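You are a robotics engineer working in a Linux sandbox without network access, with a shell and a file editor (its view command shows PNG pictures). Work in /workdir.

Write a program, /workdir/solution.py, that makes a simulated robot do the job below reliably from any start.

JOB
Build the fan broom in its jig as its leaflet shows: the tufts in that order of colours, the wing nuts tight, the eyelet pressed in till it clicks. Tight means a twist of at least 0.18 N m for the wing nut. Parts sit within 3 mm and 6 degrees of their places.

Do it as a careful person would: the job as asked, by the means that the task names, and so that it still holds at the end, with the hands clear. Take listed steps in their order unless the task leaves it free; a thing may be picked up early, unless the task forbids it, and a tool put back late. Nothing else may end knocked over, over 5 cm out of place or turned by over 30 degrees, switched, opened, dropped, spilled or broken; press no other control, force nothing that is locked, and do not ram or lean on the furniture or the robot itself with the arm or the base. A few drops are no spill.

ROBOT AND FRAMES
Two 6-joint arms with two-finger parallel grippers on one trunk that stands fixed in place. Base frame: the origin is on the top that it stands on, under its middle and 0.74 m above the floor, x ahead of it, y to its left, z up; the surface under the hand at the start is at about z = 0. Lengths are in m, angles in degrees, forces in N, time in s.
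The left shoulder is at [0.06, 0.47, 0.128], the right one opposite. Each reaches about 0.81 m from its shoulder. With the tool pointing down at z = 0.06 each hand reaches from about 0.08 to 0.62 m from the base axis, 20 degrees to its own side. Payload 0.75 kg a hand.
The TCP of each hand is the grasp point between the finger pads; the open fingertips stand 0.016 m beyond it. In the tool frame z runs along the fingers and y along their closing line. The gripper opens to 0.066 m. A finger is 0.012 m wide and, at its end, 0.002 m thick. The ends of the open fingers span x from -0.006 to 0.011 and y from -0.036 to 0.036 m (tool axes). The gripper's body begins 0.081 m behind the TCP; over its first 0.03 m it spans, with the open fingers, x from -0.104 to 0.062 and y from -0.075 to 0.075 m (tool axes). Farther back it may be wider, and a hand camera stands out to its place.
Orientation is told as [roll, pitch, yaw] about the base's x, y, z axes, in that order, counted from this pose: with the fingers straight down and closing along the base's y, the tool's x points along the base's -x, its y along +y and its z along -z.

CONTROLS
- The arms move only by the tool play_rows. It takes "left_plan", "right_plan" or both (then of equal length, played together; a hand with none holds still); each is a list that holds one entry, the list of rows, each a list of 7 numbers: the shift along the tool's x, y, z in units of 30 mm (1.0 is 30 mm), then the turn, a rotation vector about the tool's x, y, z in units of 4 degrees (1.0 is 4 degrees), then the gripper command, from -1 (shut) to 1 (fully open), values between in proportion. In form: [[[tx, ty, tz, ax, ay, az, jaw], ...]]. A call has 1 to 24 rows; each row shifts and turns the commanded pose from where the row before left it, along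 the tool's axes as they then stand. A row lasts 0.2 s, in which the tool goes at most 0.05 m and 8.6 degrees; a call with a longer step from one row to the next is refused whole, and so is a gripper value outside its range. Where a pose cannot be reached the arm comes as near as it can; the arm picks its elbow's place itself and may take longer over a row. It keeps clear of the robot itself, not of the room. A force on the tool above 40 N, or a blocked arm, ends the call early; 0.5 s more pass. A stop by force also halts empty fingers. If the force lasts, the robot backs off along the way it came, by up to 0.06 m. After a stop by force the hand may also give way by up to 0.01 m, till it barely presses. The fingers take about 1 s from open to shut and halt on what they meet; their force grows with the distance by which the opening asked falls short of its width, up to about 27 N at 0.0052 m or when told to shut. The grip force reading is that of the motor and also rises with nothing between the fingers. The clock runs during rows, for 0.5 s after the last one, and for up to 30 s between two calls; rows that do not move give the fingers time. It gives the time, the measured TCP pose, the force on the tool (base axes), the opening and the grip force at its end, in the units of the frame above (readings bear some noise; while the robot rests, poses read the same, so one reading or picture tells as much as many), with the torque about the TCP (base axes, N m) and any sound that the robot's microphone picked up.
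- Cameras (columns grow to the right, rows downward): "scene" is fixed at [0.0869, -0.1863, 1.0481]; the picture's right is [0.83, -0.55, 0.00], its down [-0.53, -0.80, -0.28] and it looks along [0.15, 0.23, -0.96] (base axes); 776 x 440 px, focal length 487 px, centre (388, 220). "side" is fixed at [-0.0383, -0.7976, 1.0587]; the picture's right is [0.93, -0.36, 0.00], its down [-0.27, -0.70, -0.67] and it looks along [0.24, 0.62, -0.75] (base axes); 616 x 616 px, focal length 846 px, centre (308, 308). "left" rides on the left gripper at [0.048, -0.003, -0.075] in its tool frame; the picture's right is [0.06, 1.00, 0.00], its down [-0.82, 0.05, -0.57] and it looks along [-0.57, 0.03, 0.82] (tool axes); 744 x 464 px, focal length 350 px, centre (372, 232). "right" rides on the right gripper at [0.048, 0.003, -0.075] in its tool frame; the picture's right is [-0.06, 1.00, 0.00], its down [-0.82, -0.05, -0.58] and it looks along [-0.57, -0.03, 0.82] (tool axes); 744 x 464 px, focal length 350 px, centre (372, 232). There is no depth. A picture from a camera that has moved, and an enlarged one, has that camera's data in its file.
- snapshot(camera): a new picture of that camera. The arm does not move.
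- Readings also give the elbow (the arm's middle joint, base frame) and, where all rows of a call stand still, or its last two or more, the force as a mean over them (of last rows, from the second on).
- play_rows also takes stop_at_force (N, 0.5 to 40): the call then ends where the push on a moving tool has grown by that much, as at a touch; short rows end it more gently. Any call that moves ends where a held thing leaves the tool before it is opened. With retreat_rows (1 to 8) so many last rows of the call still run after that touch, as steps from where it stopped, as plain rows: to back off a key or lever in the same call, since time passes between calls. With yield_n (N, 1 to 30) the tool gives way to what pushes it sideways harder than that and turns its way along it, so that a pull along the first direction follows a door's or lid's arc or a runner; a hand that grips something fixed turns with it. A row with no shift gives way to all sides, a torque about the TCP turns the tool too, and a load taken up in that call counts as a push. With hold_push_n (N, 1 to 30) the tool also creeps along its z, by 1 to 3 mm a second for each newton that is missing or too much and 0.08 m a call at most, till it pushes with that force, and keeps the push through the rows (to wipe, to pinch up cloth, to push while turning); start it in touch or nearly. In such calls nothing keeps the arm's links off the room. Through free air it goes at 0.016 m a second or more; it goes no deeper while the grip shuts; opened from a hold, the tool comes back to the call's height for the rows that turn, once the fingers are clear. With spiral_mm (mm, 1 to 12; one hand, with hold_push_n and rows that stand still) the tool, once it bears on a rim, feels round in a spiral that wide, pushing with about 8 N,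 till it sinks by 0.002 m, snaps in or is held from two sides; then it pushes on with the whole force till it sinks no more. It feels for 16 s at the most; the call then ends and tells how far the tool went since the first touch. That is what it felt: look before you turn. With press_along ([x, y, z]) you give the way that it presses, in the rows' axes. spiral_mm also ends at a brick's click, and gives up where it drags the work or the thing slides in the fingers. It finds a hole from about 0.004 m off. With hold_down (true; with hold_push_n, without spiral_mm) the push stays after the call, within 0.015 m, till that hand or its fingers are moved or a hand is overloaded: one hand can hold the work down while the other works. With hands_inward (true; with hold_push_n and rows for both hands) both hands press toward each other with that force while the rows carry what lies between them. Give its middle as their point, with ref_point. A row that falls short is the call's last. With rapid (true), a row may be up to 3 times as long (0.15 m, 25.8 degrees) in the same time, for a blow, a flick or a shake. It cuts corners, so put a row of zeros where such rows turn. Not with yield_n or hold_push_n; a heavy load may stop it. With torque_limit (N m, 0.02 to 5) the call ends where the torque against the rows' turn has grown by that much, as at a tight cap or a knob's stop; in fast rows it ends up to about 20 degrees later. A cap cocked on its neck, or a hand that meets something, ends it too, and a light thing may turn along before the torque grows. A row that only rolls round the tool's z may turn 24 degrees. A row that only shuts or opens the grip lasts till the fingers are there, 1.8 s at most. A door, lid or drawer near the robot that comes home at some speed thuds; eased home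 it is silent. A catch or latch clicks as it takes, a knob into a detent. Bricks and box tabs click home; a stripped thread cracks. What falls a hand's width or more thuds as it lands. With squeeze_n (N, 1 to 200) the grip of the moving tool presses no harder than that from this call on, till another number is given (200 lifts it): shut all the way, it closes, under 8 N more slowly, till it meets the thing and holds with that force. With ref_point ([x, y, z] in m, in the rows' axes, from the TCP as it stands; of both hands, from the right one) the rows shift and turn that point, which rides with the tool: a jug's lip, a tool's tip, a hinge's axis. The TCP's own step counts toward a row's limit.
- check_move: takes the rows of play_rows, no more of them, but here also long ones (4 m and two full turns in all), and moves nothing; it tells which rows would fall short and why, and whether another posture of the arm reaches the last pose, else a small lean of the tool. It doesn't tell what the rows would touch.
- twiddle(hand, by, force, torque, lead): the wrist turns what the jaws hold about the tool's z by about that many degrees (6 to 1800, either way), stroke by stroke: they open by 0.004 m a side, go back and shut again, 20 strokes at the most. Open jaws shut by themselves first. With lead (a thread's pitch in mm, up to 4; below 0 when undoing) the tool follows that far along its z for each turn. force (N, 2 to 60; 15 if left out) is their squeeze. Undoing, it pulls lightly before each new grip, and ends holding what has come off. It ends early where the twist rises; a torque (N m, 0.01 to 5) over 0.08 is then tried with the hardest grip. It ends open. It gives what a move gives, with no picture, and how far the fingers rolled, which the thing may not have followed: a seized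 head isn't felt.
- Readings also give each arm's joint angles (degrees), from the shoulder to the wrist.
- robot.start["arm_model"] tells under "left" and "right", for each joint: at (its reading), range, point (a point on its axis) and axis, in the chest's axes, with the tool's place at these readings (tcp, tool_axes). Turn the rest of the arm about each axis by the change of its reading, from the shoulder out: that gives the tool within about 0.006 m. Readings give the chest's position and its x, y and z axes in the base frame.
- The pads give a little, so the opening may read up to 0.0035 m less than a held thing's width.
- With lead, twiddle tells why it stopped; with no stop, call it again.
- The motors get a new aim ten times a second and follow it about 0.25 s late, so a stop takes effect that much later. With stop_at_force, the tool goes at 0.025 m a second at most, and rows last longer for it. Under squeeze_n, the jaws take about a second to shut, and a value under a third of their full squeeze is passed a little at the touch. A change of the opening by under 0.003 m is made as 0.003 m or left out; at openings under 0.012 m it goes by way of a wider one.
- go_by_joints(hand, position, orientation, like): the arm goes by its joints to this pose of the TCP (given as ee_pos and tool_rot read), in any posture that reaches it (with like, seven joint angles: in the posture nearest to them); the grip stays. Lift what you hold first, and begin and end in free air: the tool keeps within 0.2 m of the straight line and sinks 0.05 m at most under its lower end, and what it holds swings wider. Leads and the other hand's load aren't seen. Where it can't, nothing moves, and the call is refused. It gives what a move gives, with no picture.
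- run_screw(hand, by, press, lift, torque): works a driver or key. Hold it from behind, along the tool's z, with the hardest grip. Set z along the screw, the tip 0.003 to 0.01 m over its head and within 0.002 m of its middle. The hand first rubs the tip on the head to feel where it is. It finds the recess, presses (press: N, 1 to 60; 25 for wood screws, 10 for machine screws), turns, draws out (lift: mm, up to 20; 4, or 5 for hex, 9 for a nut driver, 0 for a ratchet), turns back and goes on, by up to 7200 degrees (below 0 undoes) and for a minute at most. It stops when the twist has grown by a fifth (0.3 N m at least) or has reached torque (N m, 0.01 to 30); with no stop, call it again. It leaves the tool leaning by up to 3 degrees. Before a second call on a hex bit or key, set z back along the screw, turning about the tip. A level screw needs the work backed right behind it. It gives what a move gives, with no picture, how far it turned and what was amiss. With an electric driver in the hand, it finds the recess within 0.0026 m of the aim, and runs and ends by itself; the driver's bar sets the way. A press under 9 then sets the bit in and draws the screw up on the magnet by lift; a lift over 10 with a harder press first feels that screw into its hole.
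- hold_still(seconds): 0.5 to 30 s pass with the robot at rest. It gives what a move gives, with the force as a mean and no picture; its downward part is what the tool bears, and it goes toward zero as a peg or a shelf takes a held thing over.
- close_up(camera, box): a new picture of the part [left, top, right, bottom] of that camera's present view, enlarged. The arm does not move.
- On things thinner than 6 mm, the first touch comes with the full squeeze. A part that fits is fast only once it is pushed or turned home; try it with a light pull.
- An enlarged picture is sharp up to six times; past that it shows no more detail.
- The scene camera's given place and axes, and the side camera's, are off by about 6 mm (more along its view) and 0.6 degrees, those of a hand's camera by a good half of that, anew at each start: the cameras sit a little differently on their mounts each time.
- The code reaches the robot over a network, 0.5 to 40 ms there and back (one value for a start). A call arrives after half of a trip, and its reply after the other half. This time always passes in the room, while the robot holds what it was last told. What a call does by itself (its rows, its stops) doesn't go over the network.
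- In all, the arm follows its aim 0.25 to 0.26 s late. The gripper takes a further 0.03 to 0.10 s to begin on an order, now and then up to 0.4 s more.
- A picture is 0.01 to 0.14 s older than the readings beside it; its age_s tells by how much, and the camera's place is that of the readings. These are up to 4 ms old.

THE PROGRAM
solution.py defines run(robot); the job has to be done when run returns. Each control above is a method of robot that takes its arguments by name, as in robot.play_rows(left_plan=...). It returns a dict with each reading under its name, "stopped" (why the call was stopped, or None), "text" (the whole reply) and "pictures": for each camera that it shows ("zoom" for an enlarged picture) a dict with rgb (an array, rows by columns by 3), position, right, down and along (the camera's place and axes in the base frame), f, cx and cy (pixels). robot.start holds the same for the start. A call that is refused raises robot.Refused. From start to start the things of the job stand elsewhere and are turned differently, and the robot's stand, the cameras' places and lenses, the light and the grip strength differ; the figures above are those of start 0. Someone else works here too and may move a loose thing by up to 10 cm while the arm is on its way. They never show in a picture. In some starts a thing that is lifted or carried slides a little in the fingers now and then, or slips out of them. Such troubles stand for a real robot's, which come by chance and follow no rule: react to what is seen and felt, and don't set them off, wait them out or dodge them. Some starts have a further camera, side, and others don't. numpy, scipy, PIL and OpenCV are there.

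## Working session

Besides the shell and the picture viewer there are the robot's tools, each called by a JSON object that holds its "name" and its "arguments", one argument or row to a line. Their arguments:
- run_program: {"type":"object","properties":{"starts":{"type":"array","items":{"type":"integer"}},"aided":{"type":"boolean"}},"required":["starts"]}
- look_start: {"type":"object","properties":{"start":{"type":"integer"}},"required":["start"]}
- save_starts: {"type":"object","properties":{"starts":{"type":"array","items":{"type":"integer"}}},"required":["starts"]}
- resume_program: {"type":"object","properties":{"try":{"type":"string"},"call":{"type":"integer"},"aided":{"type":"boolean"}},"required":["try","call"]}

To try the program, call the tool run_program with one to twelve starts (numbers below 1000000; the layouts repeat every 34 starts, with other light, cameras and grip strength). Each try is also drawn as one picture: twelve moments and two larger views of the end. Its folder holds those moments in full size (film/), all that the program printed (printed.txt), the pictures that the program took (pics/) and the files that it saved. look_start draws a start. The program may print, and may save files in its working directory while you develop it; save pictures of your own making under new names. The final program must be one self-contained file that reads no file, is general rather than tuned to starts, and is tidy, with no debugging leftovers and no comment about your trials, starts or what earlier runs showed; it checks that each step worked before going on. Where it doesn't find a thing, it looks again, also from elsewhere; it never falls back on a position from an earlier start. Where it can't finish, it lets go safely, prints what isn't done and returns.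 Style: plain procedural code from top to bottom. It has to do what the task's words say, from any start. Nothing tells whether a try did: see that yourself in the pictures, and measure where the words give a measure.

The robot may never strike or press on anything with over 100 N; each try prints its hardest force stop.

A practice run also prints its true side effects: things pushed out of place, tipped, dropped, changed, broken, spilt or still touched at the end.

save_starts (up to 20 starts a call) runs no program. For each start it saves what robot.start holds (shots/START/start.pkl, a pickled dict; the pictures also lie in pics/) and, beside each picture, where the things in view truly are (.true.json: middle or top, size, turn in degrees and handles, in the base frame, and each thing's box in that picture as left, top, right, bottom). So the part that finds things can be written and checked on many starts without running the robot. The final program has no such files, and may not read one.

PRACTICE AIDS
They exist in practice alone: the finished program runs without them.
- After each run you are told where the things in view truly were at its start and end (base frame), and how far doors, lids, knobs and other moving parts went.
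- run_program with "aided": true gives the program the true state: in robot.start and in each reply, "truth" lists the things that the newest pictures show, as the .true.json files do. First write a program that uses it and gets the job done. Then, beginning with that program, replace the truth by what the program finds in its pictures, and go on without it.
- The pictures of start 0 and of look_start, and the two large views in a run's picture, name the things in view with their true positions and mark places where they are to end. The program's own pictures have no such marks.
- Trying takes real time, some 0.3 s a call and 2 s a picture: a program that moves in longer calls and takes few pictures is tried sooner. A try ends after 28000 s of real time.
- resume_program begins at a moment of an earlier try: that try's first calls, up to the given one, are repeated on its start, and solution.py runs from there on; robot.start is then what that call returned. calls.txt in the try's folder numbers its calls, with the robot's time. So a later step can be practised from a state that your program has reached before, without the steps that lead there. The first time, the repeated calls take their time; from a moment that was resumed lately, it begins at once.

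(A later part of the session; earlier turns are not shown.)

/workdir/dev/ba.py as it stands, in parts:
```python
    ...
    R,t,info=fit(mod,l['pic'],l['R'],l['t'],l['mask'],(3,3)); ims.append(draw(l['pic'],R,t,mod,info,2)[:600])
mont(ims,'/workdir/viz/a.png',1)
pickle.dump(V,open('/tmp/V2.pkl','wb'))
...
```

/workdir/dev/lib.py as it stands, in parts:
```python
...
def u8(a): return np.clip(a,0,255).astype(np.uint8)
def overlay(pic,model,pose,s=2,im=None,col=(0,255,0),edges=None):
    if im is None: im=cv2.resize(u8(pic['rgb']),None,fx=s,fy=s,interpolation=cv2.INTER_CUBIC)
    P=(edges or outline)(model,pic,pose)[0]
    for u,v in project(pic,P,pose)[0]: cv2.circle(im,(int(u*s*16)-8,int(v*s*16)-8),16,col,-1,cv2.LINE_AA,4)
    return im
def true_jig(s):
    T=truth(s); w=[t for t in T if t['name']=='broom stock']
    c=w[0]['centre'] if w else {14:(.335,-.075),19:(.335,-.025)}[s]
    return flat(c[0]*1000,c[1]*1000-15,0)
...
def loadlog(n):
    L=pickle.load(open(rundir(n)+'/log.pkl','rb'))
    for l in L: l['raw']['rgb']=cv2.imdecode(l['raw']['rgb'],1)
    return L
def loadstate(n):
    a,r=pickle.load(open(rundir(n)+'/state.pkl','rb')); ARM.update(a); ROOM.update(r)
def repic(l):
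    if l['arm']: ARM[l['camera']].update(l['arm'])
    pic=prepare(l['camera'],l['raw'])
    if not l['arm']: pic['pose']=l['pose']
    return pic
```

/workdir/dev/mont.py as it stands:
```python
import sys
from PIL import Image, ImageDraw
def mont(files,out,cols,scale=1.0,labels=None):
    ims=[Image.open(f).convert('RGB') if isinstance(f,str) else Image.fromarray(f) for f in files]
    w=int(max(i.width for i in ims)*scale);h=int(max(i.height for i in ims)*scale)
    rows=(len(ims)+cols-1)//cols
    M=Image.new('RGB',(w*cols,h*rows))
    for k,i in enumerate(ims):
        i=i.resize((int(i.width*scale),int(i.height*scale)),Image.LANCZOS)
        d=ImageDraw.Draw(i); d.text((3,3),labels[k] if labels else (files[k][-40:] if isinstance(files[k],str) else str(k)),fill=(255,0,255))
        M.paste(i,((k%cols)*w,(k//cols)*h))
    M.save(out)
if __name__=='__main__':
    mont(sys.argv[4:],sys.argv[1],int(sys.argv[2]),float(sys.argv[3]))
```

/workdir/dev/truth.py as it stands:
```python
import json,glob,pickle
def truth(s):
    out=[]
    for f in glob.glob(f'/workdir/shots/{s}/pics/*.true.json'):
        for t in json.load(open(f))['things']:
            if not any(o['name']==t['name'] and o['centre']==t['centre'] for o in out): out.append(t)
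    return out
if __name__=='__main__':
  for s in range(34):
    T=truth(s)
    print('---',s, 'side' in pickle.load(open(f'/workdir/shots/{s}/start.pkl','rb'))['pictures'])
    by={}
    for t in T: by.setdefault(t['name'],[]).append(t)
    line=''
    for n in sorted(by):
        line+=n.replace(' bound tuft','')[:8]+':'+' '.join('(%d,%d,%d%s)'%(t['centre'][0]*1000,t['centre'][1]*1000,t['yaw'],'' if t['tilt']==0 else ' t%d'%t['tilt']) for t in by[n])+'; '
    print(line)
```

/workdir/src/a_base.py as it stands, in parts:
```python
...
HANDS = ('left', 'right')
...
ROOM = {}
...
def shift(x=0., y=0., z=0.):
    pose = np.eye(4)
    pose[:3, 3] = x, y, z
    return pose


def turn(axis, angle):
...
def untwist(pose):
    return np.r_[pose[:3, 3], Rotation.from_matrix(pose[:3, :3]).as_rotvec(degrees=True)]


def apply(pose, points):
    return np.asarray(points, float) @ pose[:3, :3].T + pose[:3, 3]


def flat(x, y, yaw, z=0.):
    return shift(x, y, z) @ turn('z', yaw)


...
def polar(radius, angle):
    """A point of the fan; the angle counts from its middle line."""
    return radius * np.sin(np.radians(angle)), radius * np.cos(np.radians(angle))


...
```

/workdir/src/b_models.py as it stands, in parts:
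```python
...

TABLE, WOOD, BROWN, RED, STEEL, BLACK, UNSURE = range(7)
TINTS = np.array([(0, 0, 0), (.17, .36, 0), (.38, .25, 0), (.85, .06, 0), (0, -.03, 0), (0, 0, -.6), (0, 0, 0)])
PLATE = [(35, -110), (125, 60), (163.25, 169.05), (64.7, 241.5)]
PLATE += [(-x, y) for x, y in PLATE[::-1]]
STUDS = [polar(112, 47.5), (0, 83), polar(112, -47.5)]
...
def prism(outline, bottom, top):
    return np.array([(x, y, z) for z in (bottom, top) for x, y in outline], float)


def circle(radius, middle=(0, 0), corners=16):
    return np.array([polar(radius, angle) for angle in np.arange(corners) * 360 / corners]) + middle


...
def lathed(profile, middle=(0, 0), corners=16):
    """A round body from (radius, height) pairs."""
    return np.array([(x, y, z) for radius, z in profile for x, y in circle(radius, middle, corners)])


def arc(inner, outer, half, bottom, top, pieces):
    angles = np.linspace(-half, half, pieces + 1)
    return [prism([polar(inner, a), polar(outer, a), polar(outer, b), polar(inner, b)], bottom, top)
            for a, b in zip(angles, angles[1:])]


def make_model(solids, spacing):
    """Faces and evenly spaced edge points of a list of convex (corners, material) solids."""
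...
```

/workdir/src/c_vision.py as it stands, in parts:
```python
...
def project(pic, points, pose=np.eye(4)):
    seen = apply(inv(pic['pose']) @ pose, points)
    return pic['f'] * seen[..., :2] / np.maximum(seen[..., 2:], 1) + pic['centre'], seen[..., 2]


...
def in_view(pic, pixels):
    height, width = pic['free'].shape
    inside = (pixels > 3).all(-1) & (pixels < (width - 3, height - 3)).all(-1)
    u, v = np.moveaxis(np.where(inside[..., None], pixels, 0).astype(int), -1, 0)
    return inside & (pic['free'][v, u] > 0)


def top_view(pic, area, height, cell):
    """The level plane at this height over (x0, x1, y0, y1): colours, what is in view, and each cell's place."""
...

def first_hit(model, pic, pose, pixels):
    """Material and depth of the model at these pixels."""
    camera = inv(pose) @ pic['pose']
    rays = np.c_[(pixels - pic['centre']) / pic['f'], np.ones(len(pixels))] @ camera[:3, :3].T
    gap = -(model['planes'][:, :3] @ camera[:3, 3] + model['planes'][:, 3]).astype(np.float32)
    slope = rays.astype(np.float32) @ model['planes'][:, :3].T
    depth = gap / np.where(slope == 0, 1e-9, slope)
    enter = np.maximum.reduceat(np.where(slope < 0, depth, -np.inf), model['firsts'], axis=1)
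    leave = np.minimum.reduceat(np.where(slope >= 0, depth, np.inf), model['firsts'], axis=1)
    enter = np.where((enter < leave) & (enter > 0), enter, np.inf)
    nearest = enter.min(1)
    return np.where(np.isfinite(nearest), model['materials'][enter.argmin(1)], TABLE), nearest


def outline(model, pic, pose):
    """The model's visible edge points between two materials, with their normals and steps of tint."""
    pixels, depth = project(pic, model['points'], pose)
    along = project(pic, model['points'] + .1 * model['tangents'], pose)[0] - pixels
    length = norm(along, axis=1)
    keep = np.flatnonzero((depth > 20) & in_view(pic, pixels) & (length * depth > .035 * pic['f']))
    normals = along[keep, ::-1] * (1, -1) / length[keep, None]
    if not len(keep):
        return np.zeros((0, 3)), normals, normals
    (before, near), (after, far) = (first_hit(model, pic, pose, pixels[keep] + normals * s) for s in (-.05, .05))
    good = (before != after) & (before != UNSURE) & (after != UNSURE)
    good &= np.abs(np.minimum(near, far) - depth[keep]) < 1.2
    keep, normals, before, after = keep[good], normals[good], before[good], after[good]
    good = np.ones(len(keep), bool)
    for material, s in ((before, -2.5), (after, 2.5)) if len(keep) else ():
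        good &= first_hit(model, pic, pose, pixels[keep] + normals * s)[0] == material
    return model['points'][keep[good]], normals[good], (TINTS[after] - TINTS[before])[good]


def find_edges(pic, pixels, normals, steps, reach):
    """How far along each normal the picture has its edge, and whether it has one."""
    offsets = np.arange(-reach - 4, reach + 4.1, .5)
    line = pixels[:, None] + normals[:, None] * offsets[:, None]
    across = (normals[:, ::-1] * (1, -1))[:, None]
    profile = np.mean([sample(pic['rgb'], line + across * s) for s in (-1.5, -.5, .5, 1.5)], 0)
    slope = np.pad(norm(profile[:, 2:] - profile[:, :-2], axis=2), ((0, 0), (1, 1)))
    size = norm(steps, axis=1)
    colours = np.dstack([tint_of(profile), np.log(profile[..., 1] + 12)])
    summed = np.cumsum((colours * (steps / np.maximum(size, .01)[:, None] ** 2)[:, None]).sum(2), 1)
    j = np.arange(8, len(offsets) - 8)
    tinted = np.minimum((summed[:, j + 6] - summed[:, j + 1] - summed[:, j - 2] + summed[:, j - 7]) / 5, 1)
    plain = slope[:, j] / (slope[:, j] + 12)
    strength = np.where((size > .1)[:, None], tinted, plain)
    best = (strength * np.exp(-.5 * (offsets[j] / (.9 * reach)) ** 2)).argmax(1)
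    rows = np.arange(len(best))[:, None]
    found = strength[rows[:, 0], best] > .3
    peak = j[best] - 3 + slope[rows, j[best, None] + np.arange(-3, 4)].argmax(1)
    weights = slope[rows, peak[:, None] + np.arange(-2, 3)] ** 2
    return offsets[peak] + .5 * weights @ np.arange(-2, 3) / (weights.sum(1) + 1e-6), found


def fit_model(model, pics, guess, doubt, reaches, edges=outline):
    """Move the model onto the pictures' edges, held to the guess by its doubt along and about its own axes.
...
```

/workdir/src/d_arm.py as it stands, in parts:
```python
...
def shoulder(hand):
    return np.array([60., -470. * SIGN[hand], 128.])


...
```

```bash
cd /workdir; python3 - <<'E'
import re
p='src/b_models.py'; s=open(p).read()
s=s.replace('''TABLE, WOOD, BROWN, RED, STEEL, BLACK, UNSURE = range(7)
TINTS = np.array([(0, 0, 0), (.17, .36, 0), (.38, .25, 0), (.85, .06, 0), (0, -.03, 0), (0, 0, -.6), (0, 0, 0)])
''','''TABLE, WOOD, BROWN, RED, YELLOW, GREEN, BLUE, STRAW, STEEL, HUB, UNSURE = range(11)
TINTS = np.array([(0, 0, 0), (.17, .36, 0), (.38, .25, 0), (.72, .06, 0), (.07, .74, 0), (-.34, .6, 0), (-.35, -.47, 0),
                  (.11, .18, 0), (0, -.03, 0), (0, -.03, 0), (0, 0, 0)])
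''')
s=s.rstrip('\n')+'''


def tuft_solids(colour):
    """A tuft along y, from its butt at the origin."""
    along_y = turn('x', -90)
    straw = np.vstack([lathed([(6.2, 60)]), lathed([(1, 170)]) * (18, 6.5, 1)])
    return [(apply(along_y, lathed([(5.5, .7), (6.9, 2), (6.9, 60)])), colour), (apply(along_y, straw), STRAW)]


def clamp_solids():
    holes = [prism(circle(3.75, stud), -.02, 9.02) for stud in STUDS]
    return [(s, RED) for s in arc(73, 129, 54, 0, 9, 24)] + [(s, TABLE) for s in holes]


def washer_solids():
    return [(prism(circle(11, corners=32), 0, 2.5), STEEL), (prism(circle(3.6), -.02, 2.52), TABLE)]


def nut_solids():
    wing = np.array([(x, y, z) for x, z in ((5, 1), (8, 1), (16, 8), (18, 16), (15, 20), (9, 18), (5, 9)) for y in (-1.5, 1.5)])
    return [(wing, STEEL), (wing * (-1, 1, 1), STEEL), (prism(circle(6.75, corners=24), 0, 9), HUB),
            (prism(circle(3.3), -.02, 9.02), TABLE)]


def eyelet_solids():
    return [(prism(circle(11.5, corners=32), 9, 21), STEEL), (prism(circle(6), 0, 9), HUB),
            (prism(circle(4.1), 20, 21.02), TABLE)]


'''
open(p,'w').write(s)
p='src/c_vision.py'; s=open(p).read()
old=s[s.index('def first_hit'):s.index('def find_edges')]
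new='''def first_hit(model, pic, pose, pixels):
    """Material, depth and surface normal of the model at these pixels."""
    camera = inv(pose) @ pic['pose']
    rays = np.c_[(pixels - pic['centre']) / pic['f'], np.ones(len(pixels))] @ camera[:3, :3].T
    gap = -(model['planes'][:, :3] @ camera[:3, 3] + model['planes'][:, 3]).astype(np.float32)
    slope = rays.astype(np.float32) @ model['planes'][:, :3].T
    depth = gap / np.where(slope == 0, 1e-9, slope)
    enter = np.maximum.reduceat(np.where(slope < 0, depth, -np.inf), model['firsts'], axis=1)
    leave = np.minimum.reduceat(np.where(slope >= 0, depth, np.inf), model['firsts'], axis=1)
    enter = np.where((enter < leave) & (enter > 0), enter, np.inf)
    nearest = enter.min(1)
    material = np.where(np.isfinite(nearest), model['materials'][enter.argmin(1)], TABLE)
    face = model['planes'][(depth == nearest[:, None]).argmax(1), :3]
    return material, nearest, face * np.isin(material, (STEEL, HUB))[:, None]


def differ(first, second):
    """Whether two hits lie on other materials, or on either side of a crease in metal."""
    return (first[0] != second[0]) | (norm(first[2] - second[2], axis=1) > .8)


def outline(model, pic, pose):
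    """The model's visible edge points, with their normals and steps of tint."""
    pixels, depth = project(pic, model['points'], pose)
    along = project(pic, model['points'] + .1 * model['tangents'], pose)[0] - pixels
    length = norm(along, axis=1)
    keep = np.flatnonzero((depth > 20) & in_view(pic, pixels) & (length * depth > .035 * pic['f']))
    normals = along[keep, ::-1] * (1, -1) / length[keep, None]
    if not len(keep):
        return np.zeros((0, 3)), normals, normals
    before, after = (first_hit(model, pic, pose, pixels[keep] + normals * s) for s in (-.05, .05))
    good = differ(before, after) & (before[0] != UNSURE) & (after[0] != UNSURE)
    good &= np.abs(np.minimum(before[1], after[1]) - depth[keep]) < 1.2
    for near, s in ((before, -2.5), (after, 2.5)):
        if good.any():
            good[good] = ~differ([a[good] for a in near], first_hit(model, pic, pose, (pixels[keep] + normals * s)[good]))
    return model['points'][keep[good]], normals[good], (TINTS[after[0]] - TINTS[before[0]])[good]


'''
s=s.replace(old,new); open(p,'w').write(s)
E
cat > /tmp/t.py <<'E'
exec(open('/workdir/dev/lib.py').read())
M={'nut':make_model(nut_solids(),1),'washer':make_model(washer_solids(),1),'eyelet':make_model(eyelet_solids(),1),'bar':make_model(clamp_solids(),3)}
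COL=dict(red=RED,yellow=YELLOW,green=GREEN,blue=BLUE)
for c in COL: M[c]=make_model(tuft_solids(COL[c]),2)
def tpose(t):
    n=t['name'].split()[-1]; x,y,z=np.array(t['centre'])*1000; a=t['yaw']
    if n=='nut': return flat(x,y,a,6.75)@turn('x',90)@shift(z=-10)
    if n=='washer': return flat(x,y,0,12)
    if n=='eyelet': return flat(x,y,0,0)
    if n=='bar': return flat(x,y,a+90)@shift(0,-86)
    return flat(x,y,a+90,7)@shift(0,-85)
ims=[]
for s in (2,15,20,24):
    L=loadlog((12,s)); loadstate((12,s))
    for l in L:
        if 'thing' not in l['note']: continue
        t=l['note']['thing']; pic=repic(l); n=l['tag']; m=M[t['name'].split()[0] if n=='tuft' else n]; g=tpose(t)
        k=pic['f']/350
        t0=time.time()
        d={'nut':(4,1,4,1,3,1),'washer':(4,4,1,1,1,.01),'eyelet':(4,4,1,1,1,.01),'bar':(4,4,1,1,1,3),'tuft':(4,4,1,1,1,3)}[n]
        p,sh,c,sp=fit_model(m,[pic],g,d,[int(r*k) for r in (10,6,3)]+[4,3])
        d=np.array(d,float); d[:3]=4
        p,sh,c,sp=fit_model(m,[pic],p,d,[4,3,3])
        print(s,n,'%.2f'%sh,c,untwist(inv(g)@p),'sp',sp,'%.2fs'%(time.time()-t0))
        if s in(2,) : ims.append(overlay(pic,m,p,1))
mont(ims[::2][:9],'viz/a.png',3,.7)
E
python3 /tmp/t.py
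```

```text
2 tuft 0.45 95 [ 1.8  -0.27 -2.44 -2.2   1.57  0.35] sp [0.18 0.17 1.13 0.48 0.93 0.09] 0.05s
2 tuft 0.42 103 [ 0.39 -0.19 -2.29 -1.84 -1.37  0.66] sp [0.21 0.22 1.17 0.53 0.95 0.12] 0.05s
2 tuft 0.65 157 [ 3.12  5.57 -8.1  -3.13  0.76 -0.35] sp [0.38 0.45 1.64 0.75 0.94 0.17] 0.05s
2 tuft 0.52 113 [ 0.52  2.5  -3.42 -1.76  0.75 -0.04] sp [0.15 0.22 1.36 0.51 0.96 0.08] 0.05s
2 nut 0.79 131 [-0.33  1.06  2.57 -0.34  0.22 -0.6 ] sp [0.17 0.29 0.05 0.25 0.14 0.27] 0.04s
2 nut 0.79 132 [-0.73  1.27  2.26 -0.28  0.16 -0.71] sp [0.18 0.28 0.05 0.25 0.14 0.26] 0.04s
2 nut 0.83 112 [-2.14  1.31 -0.37 -0.53 -0.14  0.86] sp [0.05 0.29 0.05 0.26 0.17 0.62] 0.03s
2 nut 0.81 87 [-1.68  1.46  0.15 -0.69 -0.37 -0.23] sp [0.07 0.35 0.04 0.33 0.15 0.66] 0.03s
2 washer 0.86 57 [ 2.58  0.62 -1.01 -0.01 -0.13  0.  ] sp [0.12 0.07 0.47 0.86 0.83 0.01] 0.02s
2 washer 0.77 43 [ 2.2  -0.09 -0.53  0.09 -0.16  0.  ] sp [0.07 0.16 0.61 0.91 0.93 0.01] 0.02s
2 washer 0.85 56 [ 2.25  0.05 -0.95 -0.05 -0.3   0.  ] sp [0.12 0.05 0.45 0.87 0.83 0.01] 0.02s
2 washer 0.77 43 [ 1.8   0.03 -0.92 -0.15 -0.35  0.  ] sp [0.06 0.16 0.6  0.92 0.94 0.01] 0.02s
2 nut 0.84 103 [ 1.19  1.42  1.33  0.36 -0.02 -1.02] sp [0.09 0.37 0.04 0.45 0.18 0.58] 0.03s
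2 nut 0.82 120 [1.13 1.51 1.17 0.79 0.28 0.69] sp [0.06 0.31 0.06 0.28 0.19 0.82] 0.03s
2 bar 0.98 163 [ 2.2  -0.64 -0.8  -0.09  0.24  0.38] sp [0.13 0.08 0.96 0.57 0.27 0.09] 0.10s
2 bar 0.88 153 [ 1.64 -0.27 -0.61 -0.12  0.2   0.47] sp [0.18 0.08 0.88 0.52 0.32 0.08] 0.10s
2 eyelet 0.92 103 [ 2.32  0.16 -2.02  0.29 -2.54  0.  ] sp [0.1  0.14 0.26 0.41 0.29 0.01] 0.03s
2 eyelet 0.88 98 [ 0.86  1.   -1.68  2.21  0.27  0.  ] sp [0.14 0.09 0.24 0.27 0.4  0.01] 0.03s
15 tuft 0.66 148 [ 4.02  2.7  -5.85 -2.89  0.54 -0.74] sp [0.42 0.53 1.66 0.76 0.95 0.19] 0.05s
15 tuft 0.49 103 [ 3.26 -1.11 -2.6  -1.28  0.37 -0.03] sp [0.17 0.4  1.88 0.6  0.96 0.08] 0.05s
15 tuft 0.56 135 [ 1.8   0.86 -1.83 -2.73  1.12  0.24] sp [0.22 0.33 1.01 0.61 0.92 0.13] 0.05s
15 tuft 0.53 123 [ 3.34 -1.37 -3.17 -1.91  1.01  0.67] sp [0.18 0.18 1.06 0.49 0.92 0.1 ] 0.05s
15 nut 0.75 91 [ 2.43  2.23  1.82  0.34  0.1  -0.81] sp [0.11 0.42 0.04 0.49 0.22 0.57] 0.03s
15 nut 0.73 106 [1.97 2.01 2.61 0.69 0.37 1.04] sp [0.06 0.27 0.06 0.28 0.19 0.81] 0.03s
15 nut 0.87 98 [-4.6   1.26  2.22  0.63  0.35 -0.78] sp [0.14 0.53 0.08 0.34 0.24 0.72] 0.03s
15 nut 0.85 98 [-4.15  1.57  2.1   0.65  0.23 -0.76] sp [0.12 0.51 0.08 0.33 0.23 0.73] 0.03s
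15 bar 0.93 164 [ 1.31  1.47  0.37 -0.17  0.28 -0.32] sp [0.19 0.07 0.78 0.46 0.31 0.07] 0.10s
15 bar 0.86 136 [ 2.08  1.54 -0.06  0.17  0.09 -0.27] sp [0.15 0.11 1.09 0.6  0.3  0.12] 0.10s
15 washer 0.79 52 [ 2.26 -2.55 -0.75  0.   -0.09  0.  ] sp [0.07 0.11 0.46 0.83 0.87 0.01] 0.02s
15 washer 0.86 48 [ 2.46 -2.78 -0.53 -0.12 -0.26  0.  ] sp [0.05 0.12 0.44 0.9  0.88 0.01] 0.02s
15 washer 0.84 62 [ 1.74 -2.39 -0.68  0.08 -0.06 -0.  ] sp [0.12 0.05 0.42 0.84 0.79 0.01] 0.02s
15 washer 0.77 43 [ 1.94 -2.95 -0.23 -0.1  -0.25  0.  ] sp [0.04 0.13 0.46 0.92 0.9  0.01] 0.02s
15 nut 0.75 104 [-1.08  1.24 -0.32  0.26  0.32  0.48] sp [0.17 0.56 0.09 0.31 0.27 0.69] 0.03s
15 nut 0.74 100 [-1.26  0.94 -1.22 -0.63  0.79  0.82] sp [0.07 0.35 0.04 0.41 0.16 0.62] 0.03s
15 eyelet 0.87 99 [ 1.34 -2.03 -1.37  0.16 -2.57 -0.  ] sp [0.1  0.14 0.25 0.4  0.28 0.01] 0.03s
15 eyelet 0.81 91 [-0.01 -1.84 -1.41  2.05 -0.07  0.  ] sp [0.14 0.09 0.24 0.27 0.41 0.01] 0.03s
20 tuft 0.47 110 [-2.6   1.11 -3.55 -2.1   0.5  -1.71] sp [0.28 0.25 1.08 0.56 0.92 0.14] 0.05s
20 tuft 0.53 122 [-2.66  2.8  -3.3  -2.22  1.36 -1.23] sp [0.19 0.18 1.16 0.5  0.93 0.1 ] 0.05s
20 tuft 0.49 109 [-3.28  0.86 -3.28 -1.84  0.39 -1.93] sp [0.43 0.29 1.94 0.75 0.92 0.17] 0.05s
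20 tuft 0.52 114 [-3.13  6.67 -6.76 -2.99  0.57 -1.08] sp [0.14 0.34 1.8  0.71 0.96 0.08] 0.05s
20 nut 0.79 116 [ 1.15  1.51  2.2   0.48 -1.04 -0.33] sp [0.06 0.29 0.06 0.27 0.2  0.8 ] 0.03s
20 nut 0.74 102 [ 1.09  2.01  2.37  0.46 -0.96  0.39] sp [0.13 0.48 0.07 0.3  0.25 0.72] 0.03s
20 nut 0.31 34 [ 0.56 -5.27  0.87  1.35 -0.38 -0.2 ] sp [0.23 0.97 0.07 0.7  0.38 0.95] 0.03s
20 nut 0.09 10 [ 0.85 -0.86  0.77  0.04  0.65 -0.04] sp [0.53 1.5  0.09 0.86 0.83 0.94] 0.03s
20 eyelet 0.85 93 [-3.63  2.03 -0.9   2.22 -0.26  0.  ] sp [0.14 0.09 0.25 0.28 0.42 0.01] 0.03s
20 eyelet 0.69 82 [-4.21  1.81 -3.58 -0.23 -0.27 -0.  ] sp [0.12 0.13 0.29 0.38 0.32 0.01] 0.03s
20 washer 0.88 49 [-3.32  0.49  0.56 -0.14 -0.35 -0.  ] sp [0.11 0.08 0.48 0.89 0.89 0.01] 0.02s
20 washer 0.63 44 [-2.86  0.58 -2.05  0.18 -0.18  0.  ] sp [0.07 0.14 0.5  0.86 0.93 0.01] 0.02s
20 washer 0.91 51 [-3.28  0.29  0.63 -0.01 -0.38 -0.  ] sp [0.12 0.06 0.48 0.88 0.88 0.01] 0.02s
20 washer 0.66 49 [-2.64  0.31 -1.19 -0.65 -0.96  0.  ] sp [0.06 0.14 0.51 0.83 0.89 0.01] 0.02s
20 nut 0.36 51 [-1.22 -0.72  0.39  0.8   1.87 -0.12] sp [0.17 0.71 0.14 0.41 0.39 0.95] 0.03s
20 nut 0.81 103 [-3.19  2.16  1.6   0.58 -0.44  0.31] sp [0.16 0.54 0.08 0.33 0.25 0.69] 0.03s
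20 bar 0.98 144 [-1.38  2.83  0.73  0.36 -0.05 -0.82] sp [0.12 0.11 0.87 0.7  0.31 0.13] 0.10s
20 bar 0.84 142 [-1.1   2.38  0.96  0.06  0.1  -0.71] sp [0.15 0.07 0.94 0.64 0.31 0.1 ] 0.10s
24 tuft 0.61 138 [-4.86  0.71 -3.64 -0.28 -0.63 -0.87] sp [0.3  0.25 1.5  0.71 0.95 0.16] 0.05s
24 tuft 0.50 112 [-4.49  1.96 -3.69 -2.36  0.61 -0.27] sp [0.17 0.19 1.16 0.55 0.96 0.1 ] 0.05s
24 tuft 0.45 111 [-1.99 15.44 -2.74 -0.93  0.09  0.35] sp [0.48 1.14 2.46 0.85 0.97 0.18] 0.05s
24 tuft 0.46 98 [-1.94 -3.08 -2.41 -1.11 -0.91 -0.08] sp [0.24 0.24 1.02 0.58 0.98 0.16] 0.04s
24 nut 0.72 94 [-3.37  1.31  1.87  0.47  0.21 -0.33] sp [0.13 0.51 0.08 0.33 0.22 0.73] 0.03s
24 nut 0.69 68 [-3.23  0.49  2.13  0.01  0.31 -0.84] sp [0.16 0.61 0.06 0.48 0.2  0.69] 0.03s
24 nut 0.78 88 [ 1.88  0.78 -2.94 -0.45  0.22 -1.21] sp [0.06 0.34 0.06 0.37 0.17 0.66] 0.03s
24 nut 0.68 67 [ 1.62  0.17 -2.76  0.48  0.82  0.83] sp [0.15 0.58 0.05 0.45 0.18 0.7 ] 0.04s
24 washer 0.76 50 [-2.76  0.56  0.14  0.21 -0.02  0.  ] sp [0.05 0.12 0.43 0.84 0.88 0.01] 0.03s
24 washer 0.67 48 [-2.9   0.66 -1.99  0.31 -0.28  0.  ] sp [0.07 0.13 0.47 0.86 0.91 0.01] 0.03s
24 nut 0.80 86 [-3.14  1.34 -2.5   0.88  0.69 -1.13] sp [0.12 0.53 0.04 0.47 0.17 0.66] 0.04s
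24 nut 0.72 96 [-2.47  2.23 -1.58  0.88  0.94  0.92] sp [0.07 0.32 0.07 0.3  0.2  0.9 ] 0.04s
24 washer 0.83 45 [-2.28  0.73  0.19  0.36 -0.18  0.  ] sp [0.14 0.08 0.53 0.89 0.88 0.01] 0.03s
24 washer 0.76 44 [-2.41  0.75 -1.71  0.31 -0.43  0.  ] sp [0.06 0.16 0.54 0.89 0.92 0.01] 0.03s
24 bar 0.90 179 [-2.59 -2.25 -0.18 -0.25  0.32  0.28] sp [0.2  0.07 0.83 0.51 0.31 0.07] 0.12s
24 bar 0.82 135 [-2.18 -2.14 -0.06 -0.07 -0.15  0.43] sp [0.15 0.09 1.05 0.61 0.31 0.11] 0.10s
```

View /workdir/viz/a.png

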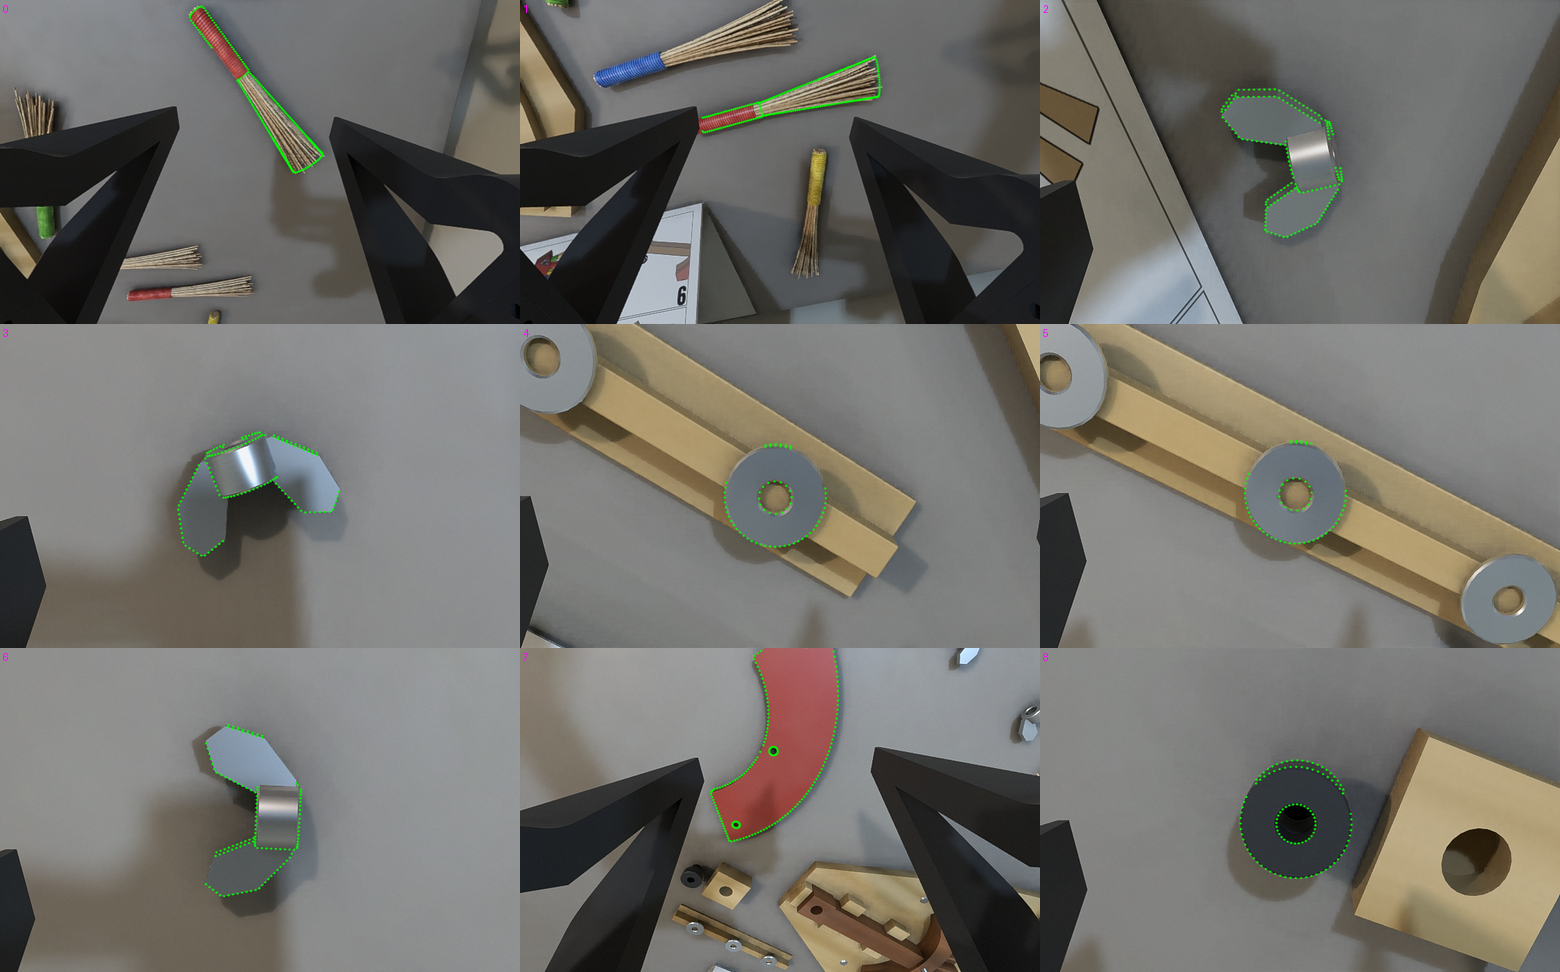

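```bash
cd /workdir; cat > /tmp/t.py <<'E'
exec(open('/workdir/dev/lib.py').read())
for s in range(34):
    J=true_jig(s); T=truth(s)
    def d(p): return '%d/%d'%tuple(norm(np.array(p[:2])-shoulder(h)[:2]) for h in HANDS)
    line='%d O(%d,%d) '%(s,*J[:2,3])
    tf=[]
    for t in T:
        n=t['name'].split()[-1]; x,y,z=np.array(t['centre'])*1000
        if y<-560: continue
        if n=='tuft': p=apply(flat(x,y,t['yaw']),[37,0,0]); tf.append(d(p))
        elif n in('nut','eyelet','bar'): line+=n[0]+'(%d,%d)'%(x,y)+d([x,y])+' '
    print(line,'T',' '.join(tf))
for O in [(335,-40),(385,-90),(335,-140),(385,-140),(335,-90),(385,10)]:
    J=flat(*O,0); print(O,'studs',[d(apply(J,[*p,0])) for p in STUDS],'slots',[d(apply(J,[*polar(143,12*k),0])) for k in range(-3,4)],'eye',d(apply(J,[0,-85,0])),'wash',[d(apply(J,[125,y,0])) for y in(-65,-120,-175)])
E
python3 /tmp/t.py
```

```text
0 O(335,-40) b(251,-310)803/249 n(135,74)403/549 n(411,-309)854/386 n(189,-13)499/474 e(316,-199)716/372  T 307/750 416/883 225/728 354/871 492/949 242/857 305/852
1 O(335,-40) b(331,-403)914/279 n(170,-174)653/315 n(345,-171)701/413 n(34,-109)579/361 e(558,-198)833/567  T 460/490 415/864 210/729 354/871 471/1012 218/737 268/773
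2 O(385,-90) b(273,-304)802/270 n(125,-240)712/239 n(547,-71)727/629 n(127,-144)617/332 e(435,-304)860/410  T 462/506 470/872 200/743 444/791 546/963 161/905 386/723
3 O(335,-140) b(341,-495)1005/282 n(419,-380)922/370 n(165,-124)603/361 n(14,-256)727/218 e(240,-314)804/238  T 321/740 409/779 519/423 445/681 533/955 278/669 256/740
4 O(385,-90) b(262,-319)814/252 n(95,52)419/523 n(135,-56)531/420 n(244,-199)693/327 e(139,-216)690/266  T 294/819 520/777 170/780 442/893 530/983 327/708 357/860
5 O(385,-90) b(253,-266)760/280 n(369,-273)804/366 n(141,-198)672/283 n(566,-297)918/534 e(497,-331)912/458  T 336/603 470/872 212/804 414/860 522/941 446/528 319/832
6 O(385,-90) b(361,-425)944/304 n(275,-278)778/288 n(248,125)392/623 n(150,-321)796/174 e(354,-240)768/373  T 404/747 471/884 197/792 420/846 614/1023 505/440 366/584
7 O(385,-90) b(350,-363)882/309 n(481,-367)936/433 n(247,-337)828/229 n(217,-155)644/351 e(560,-291)910/531  T 422/560 438/855 208/745 431/707 612/940 301/825 387/808
8 O(335,-140) b(288,-450)947/228 n(61,-111)581/359 n(189,-95)579/396 n(194,-227)709/277 e(139,-126)601/352  T 368/590 448/804 143/832 359/820 563/851 512/721 316/710
9 O(385,-90) b(294,-402)902/243 n(206,95)402/583 n(222,-222)710/296 n(395,-262)805/394 e(547,-343)947/503  T 327/804 429/880 232/722 453/746 543/966 296/752 373/836
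10 O(385,-90) b(248,-391)881/203 n(245,-55)556/454 n(459,-393)950/406 n(573,-288)915/544 e(230,-206)697/314  T 280/824 482/879 489/470 432/821 558/924 182/840 349/645
11 O(335,-140) b(271,-377)872/230 n(209,89)409/578 n(366,-279)809/360 n(120,-267)739/211 e(401,-428)960/343  T 346/712 398/752 246/727 265/675 569/983 292/719 590/383
12 O(385,-90) b(381,-451)975/321 n(173,-63)544/422 n(300,-300)806/294 n(198,5)485/494 e(229,-102)596/404  T 264/808 486/926 152/971 439/834 610/894 358/608 370/817
13 O(335,-140) b(431,-413)957/375 n(276,152)384/658 n(284,-278)780/295 n(193,-165)648/332 e(162,-349)825/158  T 273/765 462/805 281/681 385/809 563/930 481/461 343/769
14 O(335,-90) b(67,-153)623/317 n(341,-227)751/371 n(150,29)450/507 n(293,-466)964/233 e(534,-295)899/505  T 286/788 418/824 360/579 574/1005 409/697 205/755 345/789
15 O(385,-90) b(161,-115)593/369 n(179,-12)496/473 n(167,-309)786/193 n(517,-84)718/598 e(473,-359)926/427  T 327/804 344/657 181/769 473/788 526/949 267/790 372/823
16 O(385,-90) b(397,-457)986/337 n(250,-242)736/296 n(223,-113)605/392 n(326,-290)805/321 e(196,-312)793/208  T 314/859 391/674 271/782 420/846 524/1000 422/532 552/928
17 O(385,-140) b(312,-466)969/252 n(108,32)440/504 n(115,-236)708/240 n(271,-312)809/263 e(434,-382)930/384  T 456/689 496/833 590/389 444/802 633/943 292/708 345/760
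18 O(335,-90) b(276,-407)903/225 n(142,-193)668/288 n(137,-18)494/458 n(304,-308)815/292 e(484,-40)663/603  T 292/831 468/1080 278/672 421/795 587/964 242/765 371/661
19 O(335,-40) b(123,-289)761/191 n(175,50)435/532 n(181,-96)578/393 n(223,-223)711/295 e(303,-190)703/370  T 223/856 461/900 205/739 354/871 571/935 299/735 278/886
20 O(335,-140) b(360,-477)993/300 n(92,59)412/529 n(267,-339)835/244 n(61,-68)538/402 e(115,-164)636/310  T 156/784 448/804 298/652 359/798 519/858 280/804 381/647
21 O(385,-140) b(302,-417)919/247 n(468,-325)893/433 n(544,-109)754/603 n(229,-268)757/263 e(241,-117)614/396  T 440/673 471/825 257/725 499/462 562/856 343/731 386/799
22 O(385,-90) b(296,-413)913/242 n(193,-206)688/295 n(109,-74)546/399 n(455,-336)897/417 e(167,-18)499/464  T 330/798 413/1034 341/601 359/899 584/1027 256/819 365/686
23 O(335,-140) b(571,-415)1021/513 n(278,-325)824/261 n(149,-31)508/447 n(175,-118)599/370 e(333,-411)922/279  T 321/740 460/904 319/641 405/800 392/618 247/717 376/739
24 O(385,-90) b(187,-311)791/203 n(191,-107)591/385 n(222,-40)535/459 n(141,-167)642/313 e(545,49)642/710  T 238/828 468/736 163/777 420/877 521/970 381/566 327/820
25 O(385,-90) b(365,-422)942/308 n(193,-285)766/227 n(291,-222)729/338 n(257,-272)767/279 e(237,-40)539/465  T 337/826 482/877 196/784 411/868 549/992 382/699 336/609
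26 O(385,-90) b(352,-369)888/308 n(176,4)480/487 n(86,-272)742/199 n(533,-33)690/643 e(566,-228)862/560  T 319/818 470/872 321/697 417/854 627/1020 260/682 372/823
27 O(335,-140) b(508,-384)964/456 n(249,-313)805/245 n(59,-231)701/239 n(158,5)475/485 e(133,-197)670/282  T 321/740 448/648 269/692 424/815 493/969 396/596 353/785
28 O(335,-140) b(250,-352)843/223 n(162,-67)546/415 n(469,-133)728/529 n(41,-167)637/303 e(358,-417)935/302  T 321/740 417/788 285/656 377/614 421/986 237/742 360/758
29 O(385,10) b(439,-373)924/391 n(211,207)303/693 n(285,-148)657/392 n(76,-65)535/405 e(139,-52)527/425  T 283/898 460/1069 217/724 478/894 564/1033 193/798 371/897
30 O(335,-140) b(417,-452)988/357 n(165,-41)521/441 n(179,-98)580/390 n(91,-211)681/260 e(150,-169)645/314  T 269/748 477/759 251/688 403/779 595/914 429/675 337/778
31 O(385,-90) b(387,-406)935/333 n(526,-64)708/618 n(195,-26)514/464 n(308,-242)753/336 e(184,-122)604/369  T 324/832 449/882 319/622 407/825 563/1013 269/793 372/714
32 O(335,-140) b(380,-499)1020/321 n(380,-272)808/376 n(174,51)434/533 n(154,-284)759/208 e(185,-176)657/319  T 206/832 414/922 580/364 472/722 404/636 182/763 300/789
33 O(385,-90) b(466,-406)965/411 n(185,-86)569/403 n(288,-328)829/268 n(331,-443)952/272 e(569,-348)963/523  T 298/845 479/872 204/771 420/846 579/982 407/571 372/823
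(335, -40) studs ['562/619', '507/582', '475/541'] slots ['438/578', '436/601', '444/620', '458/635', '479/646', '504/652', '533/653'] eye 655/441 wash ['700/541', '746/506', '793/474']
(385, -90) studs ['633/611', '577/565', '541/516'] slots ['505/551', '505/576', '513/597', '528/615', '549/629', '575/638', '603/642'] eye 722/438 wash ['770/549', '815/519', '861/494']
(335, -140) studs ['642/540', '594/496', '567/448'] slots ['529/484', '526/509', '530/530', '541/547', '560/560', '583/568', '610/572'] eye 747/368 wash ['784/479', '832/451', '881/428']
(385, -140) studs ['672/575', '619/525', '586/472'] slots ['549/506', '548/532', '555/554', '568/573', '588/588', '613/599', '641/604'] eye 767/407 wash ['811/522', '857/496', '904/475']
(335, -90) studs ['602/579', '550/538', '521/494'] slots ['483/531', '481/554', '486/574', '499/590', '519/602', '543/609', '571/612'] eye 701/403 wash ['742/509', '788/477', '836/449']
(385, 10) studs ['560/689', '497/650', '454/606'] slots ['420/642', '423/666', '435/686', '453/702', '477/714', '505/720', '534/722'] eye 634/511 wash ['691/612', '734/576', '778/543']
```

```bash
cd /workdir; cat > /tmp/v2.py <<'E'
exec(open('/workdir/dev/lib.py').read())
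out=[]
for s in (2,15,20,24):
    L=loadlog((12,s)); loadstate((12,s))
    best=None
    for l in L:
        if not l['arm'] or l['tag'] not in('sweep','setup','bar'): continue
        pic=repic(l); pic['pose']=inv(ROOM['jig'])@pic['pose']
        rgb,seen,pl=top_view(pic,(0,160,-230,0),12,1/2.4)
        sc=seen.mean()*500-norm(pic['pose'][:3,3]-(100,-130,0))
        if best is None or sc>best[0]: best=(sc,rgb,pic['pose'][:3,3])
    im=u8(best[1]).copy(); print(best[2])
    for x in range(0,161,20): cv2.line(im,(int(x*2.4),0),(int(x*2.4),560),(255,255,0) if x%100 else (255,0,0),1)
    for y in range(-220,1,20): cv2.line(im,(0,int((y+230)*2.4)),(700,int((y+230)*2.4)),(255,255,0) if y%100 else (255,0,0),1)
    out.append(im[:550,:384])
cv2.imwrite('viz/a.png',np.hstack(out)[...,::-1])
E
python3 /tmp/v2.py
```

```text
[-42.96 124.31 202.77]
[-44.21 124.06 205.15]
[-41.13 161.26 187.1 ]
[-43.01 126.   202.25]
```

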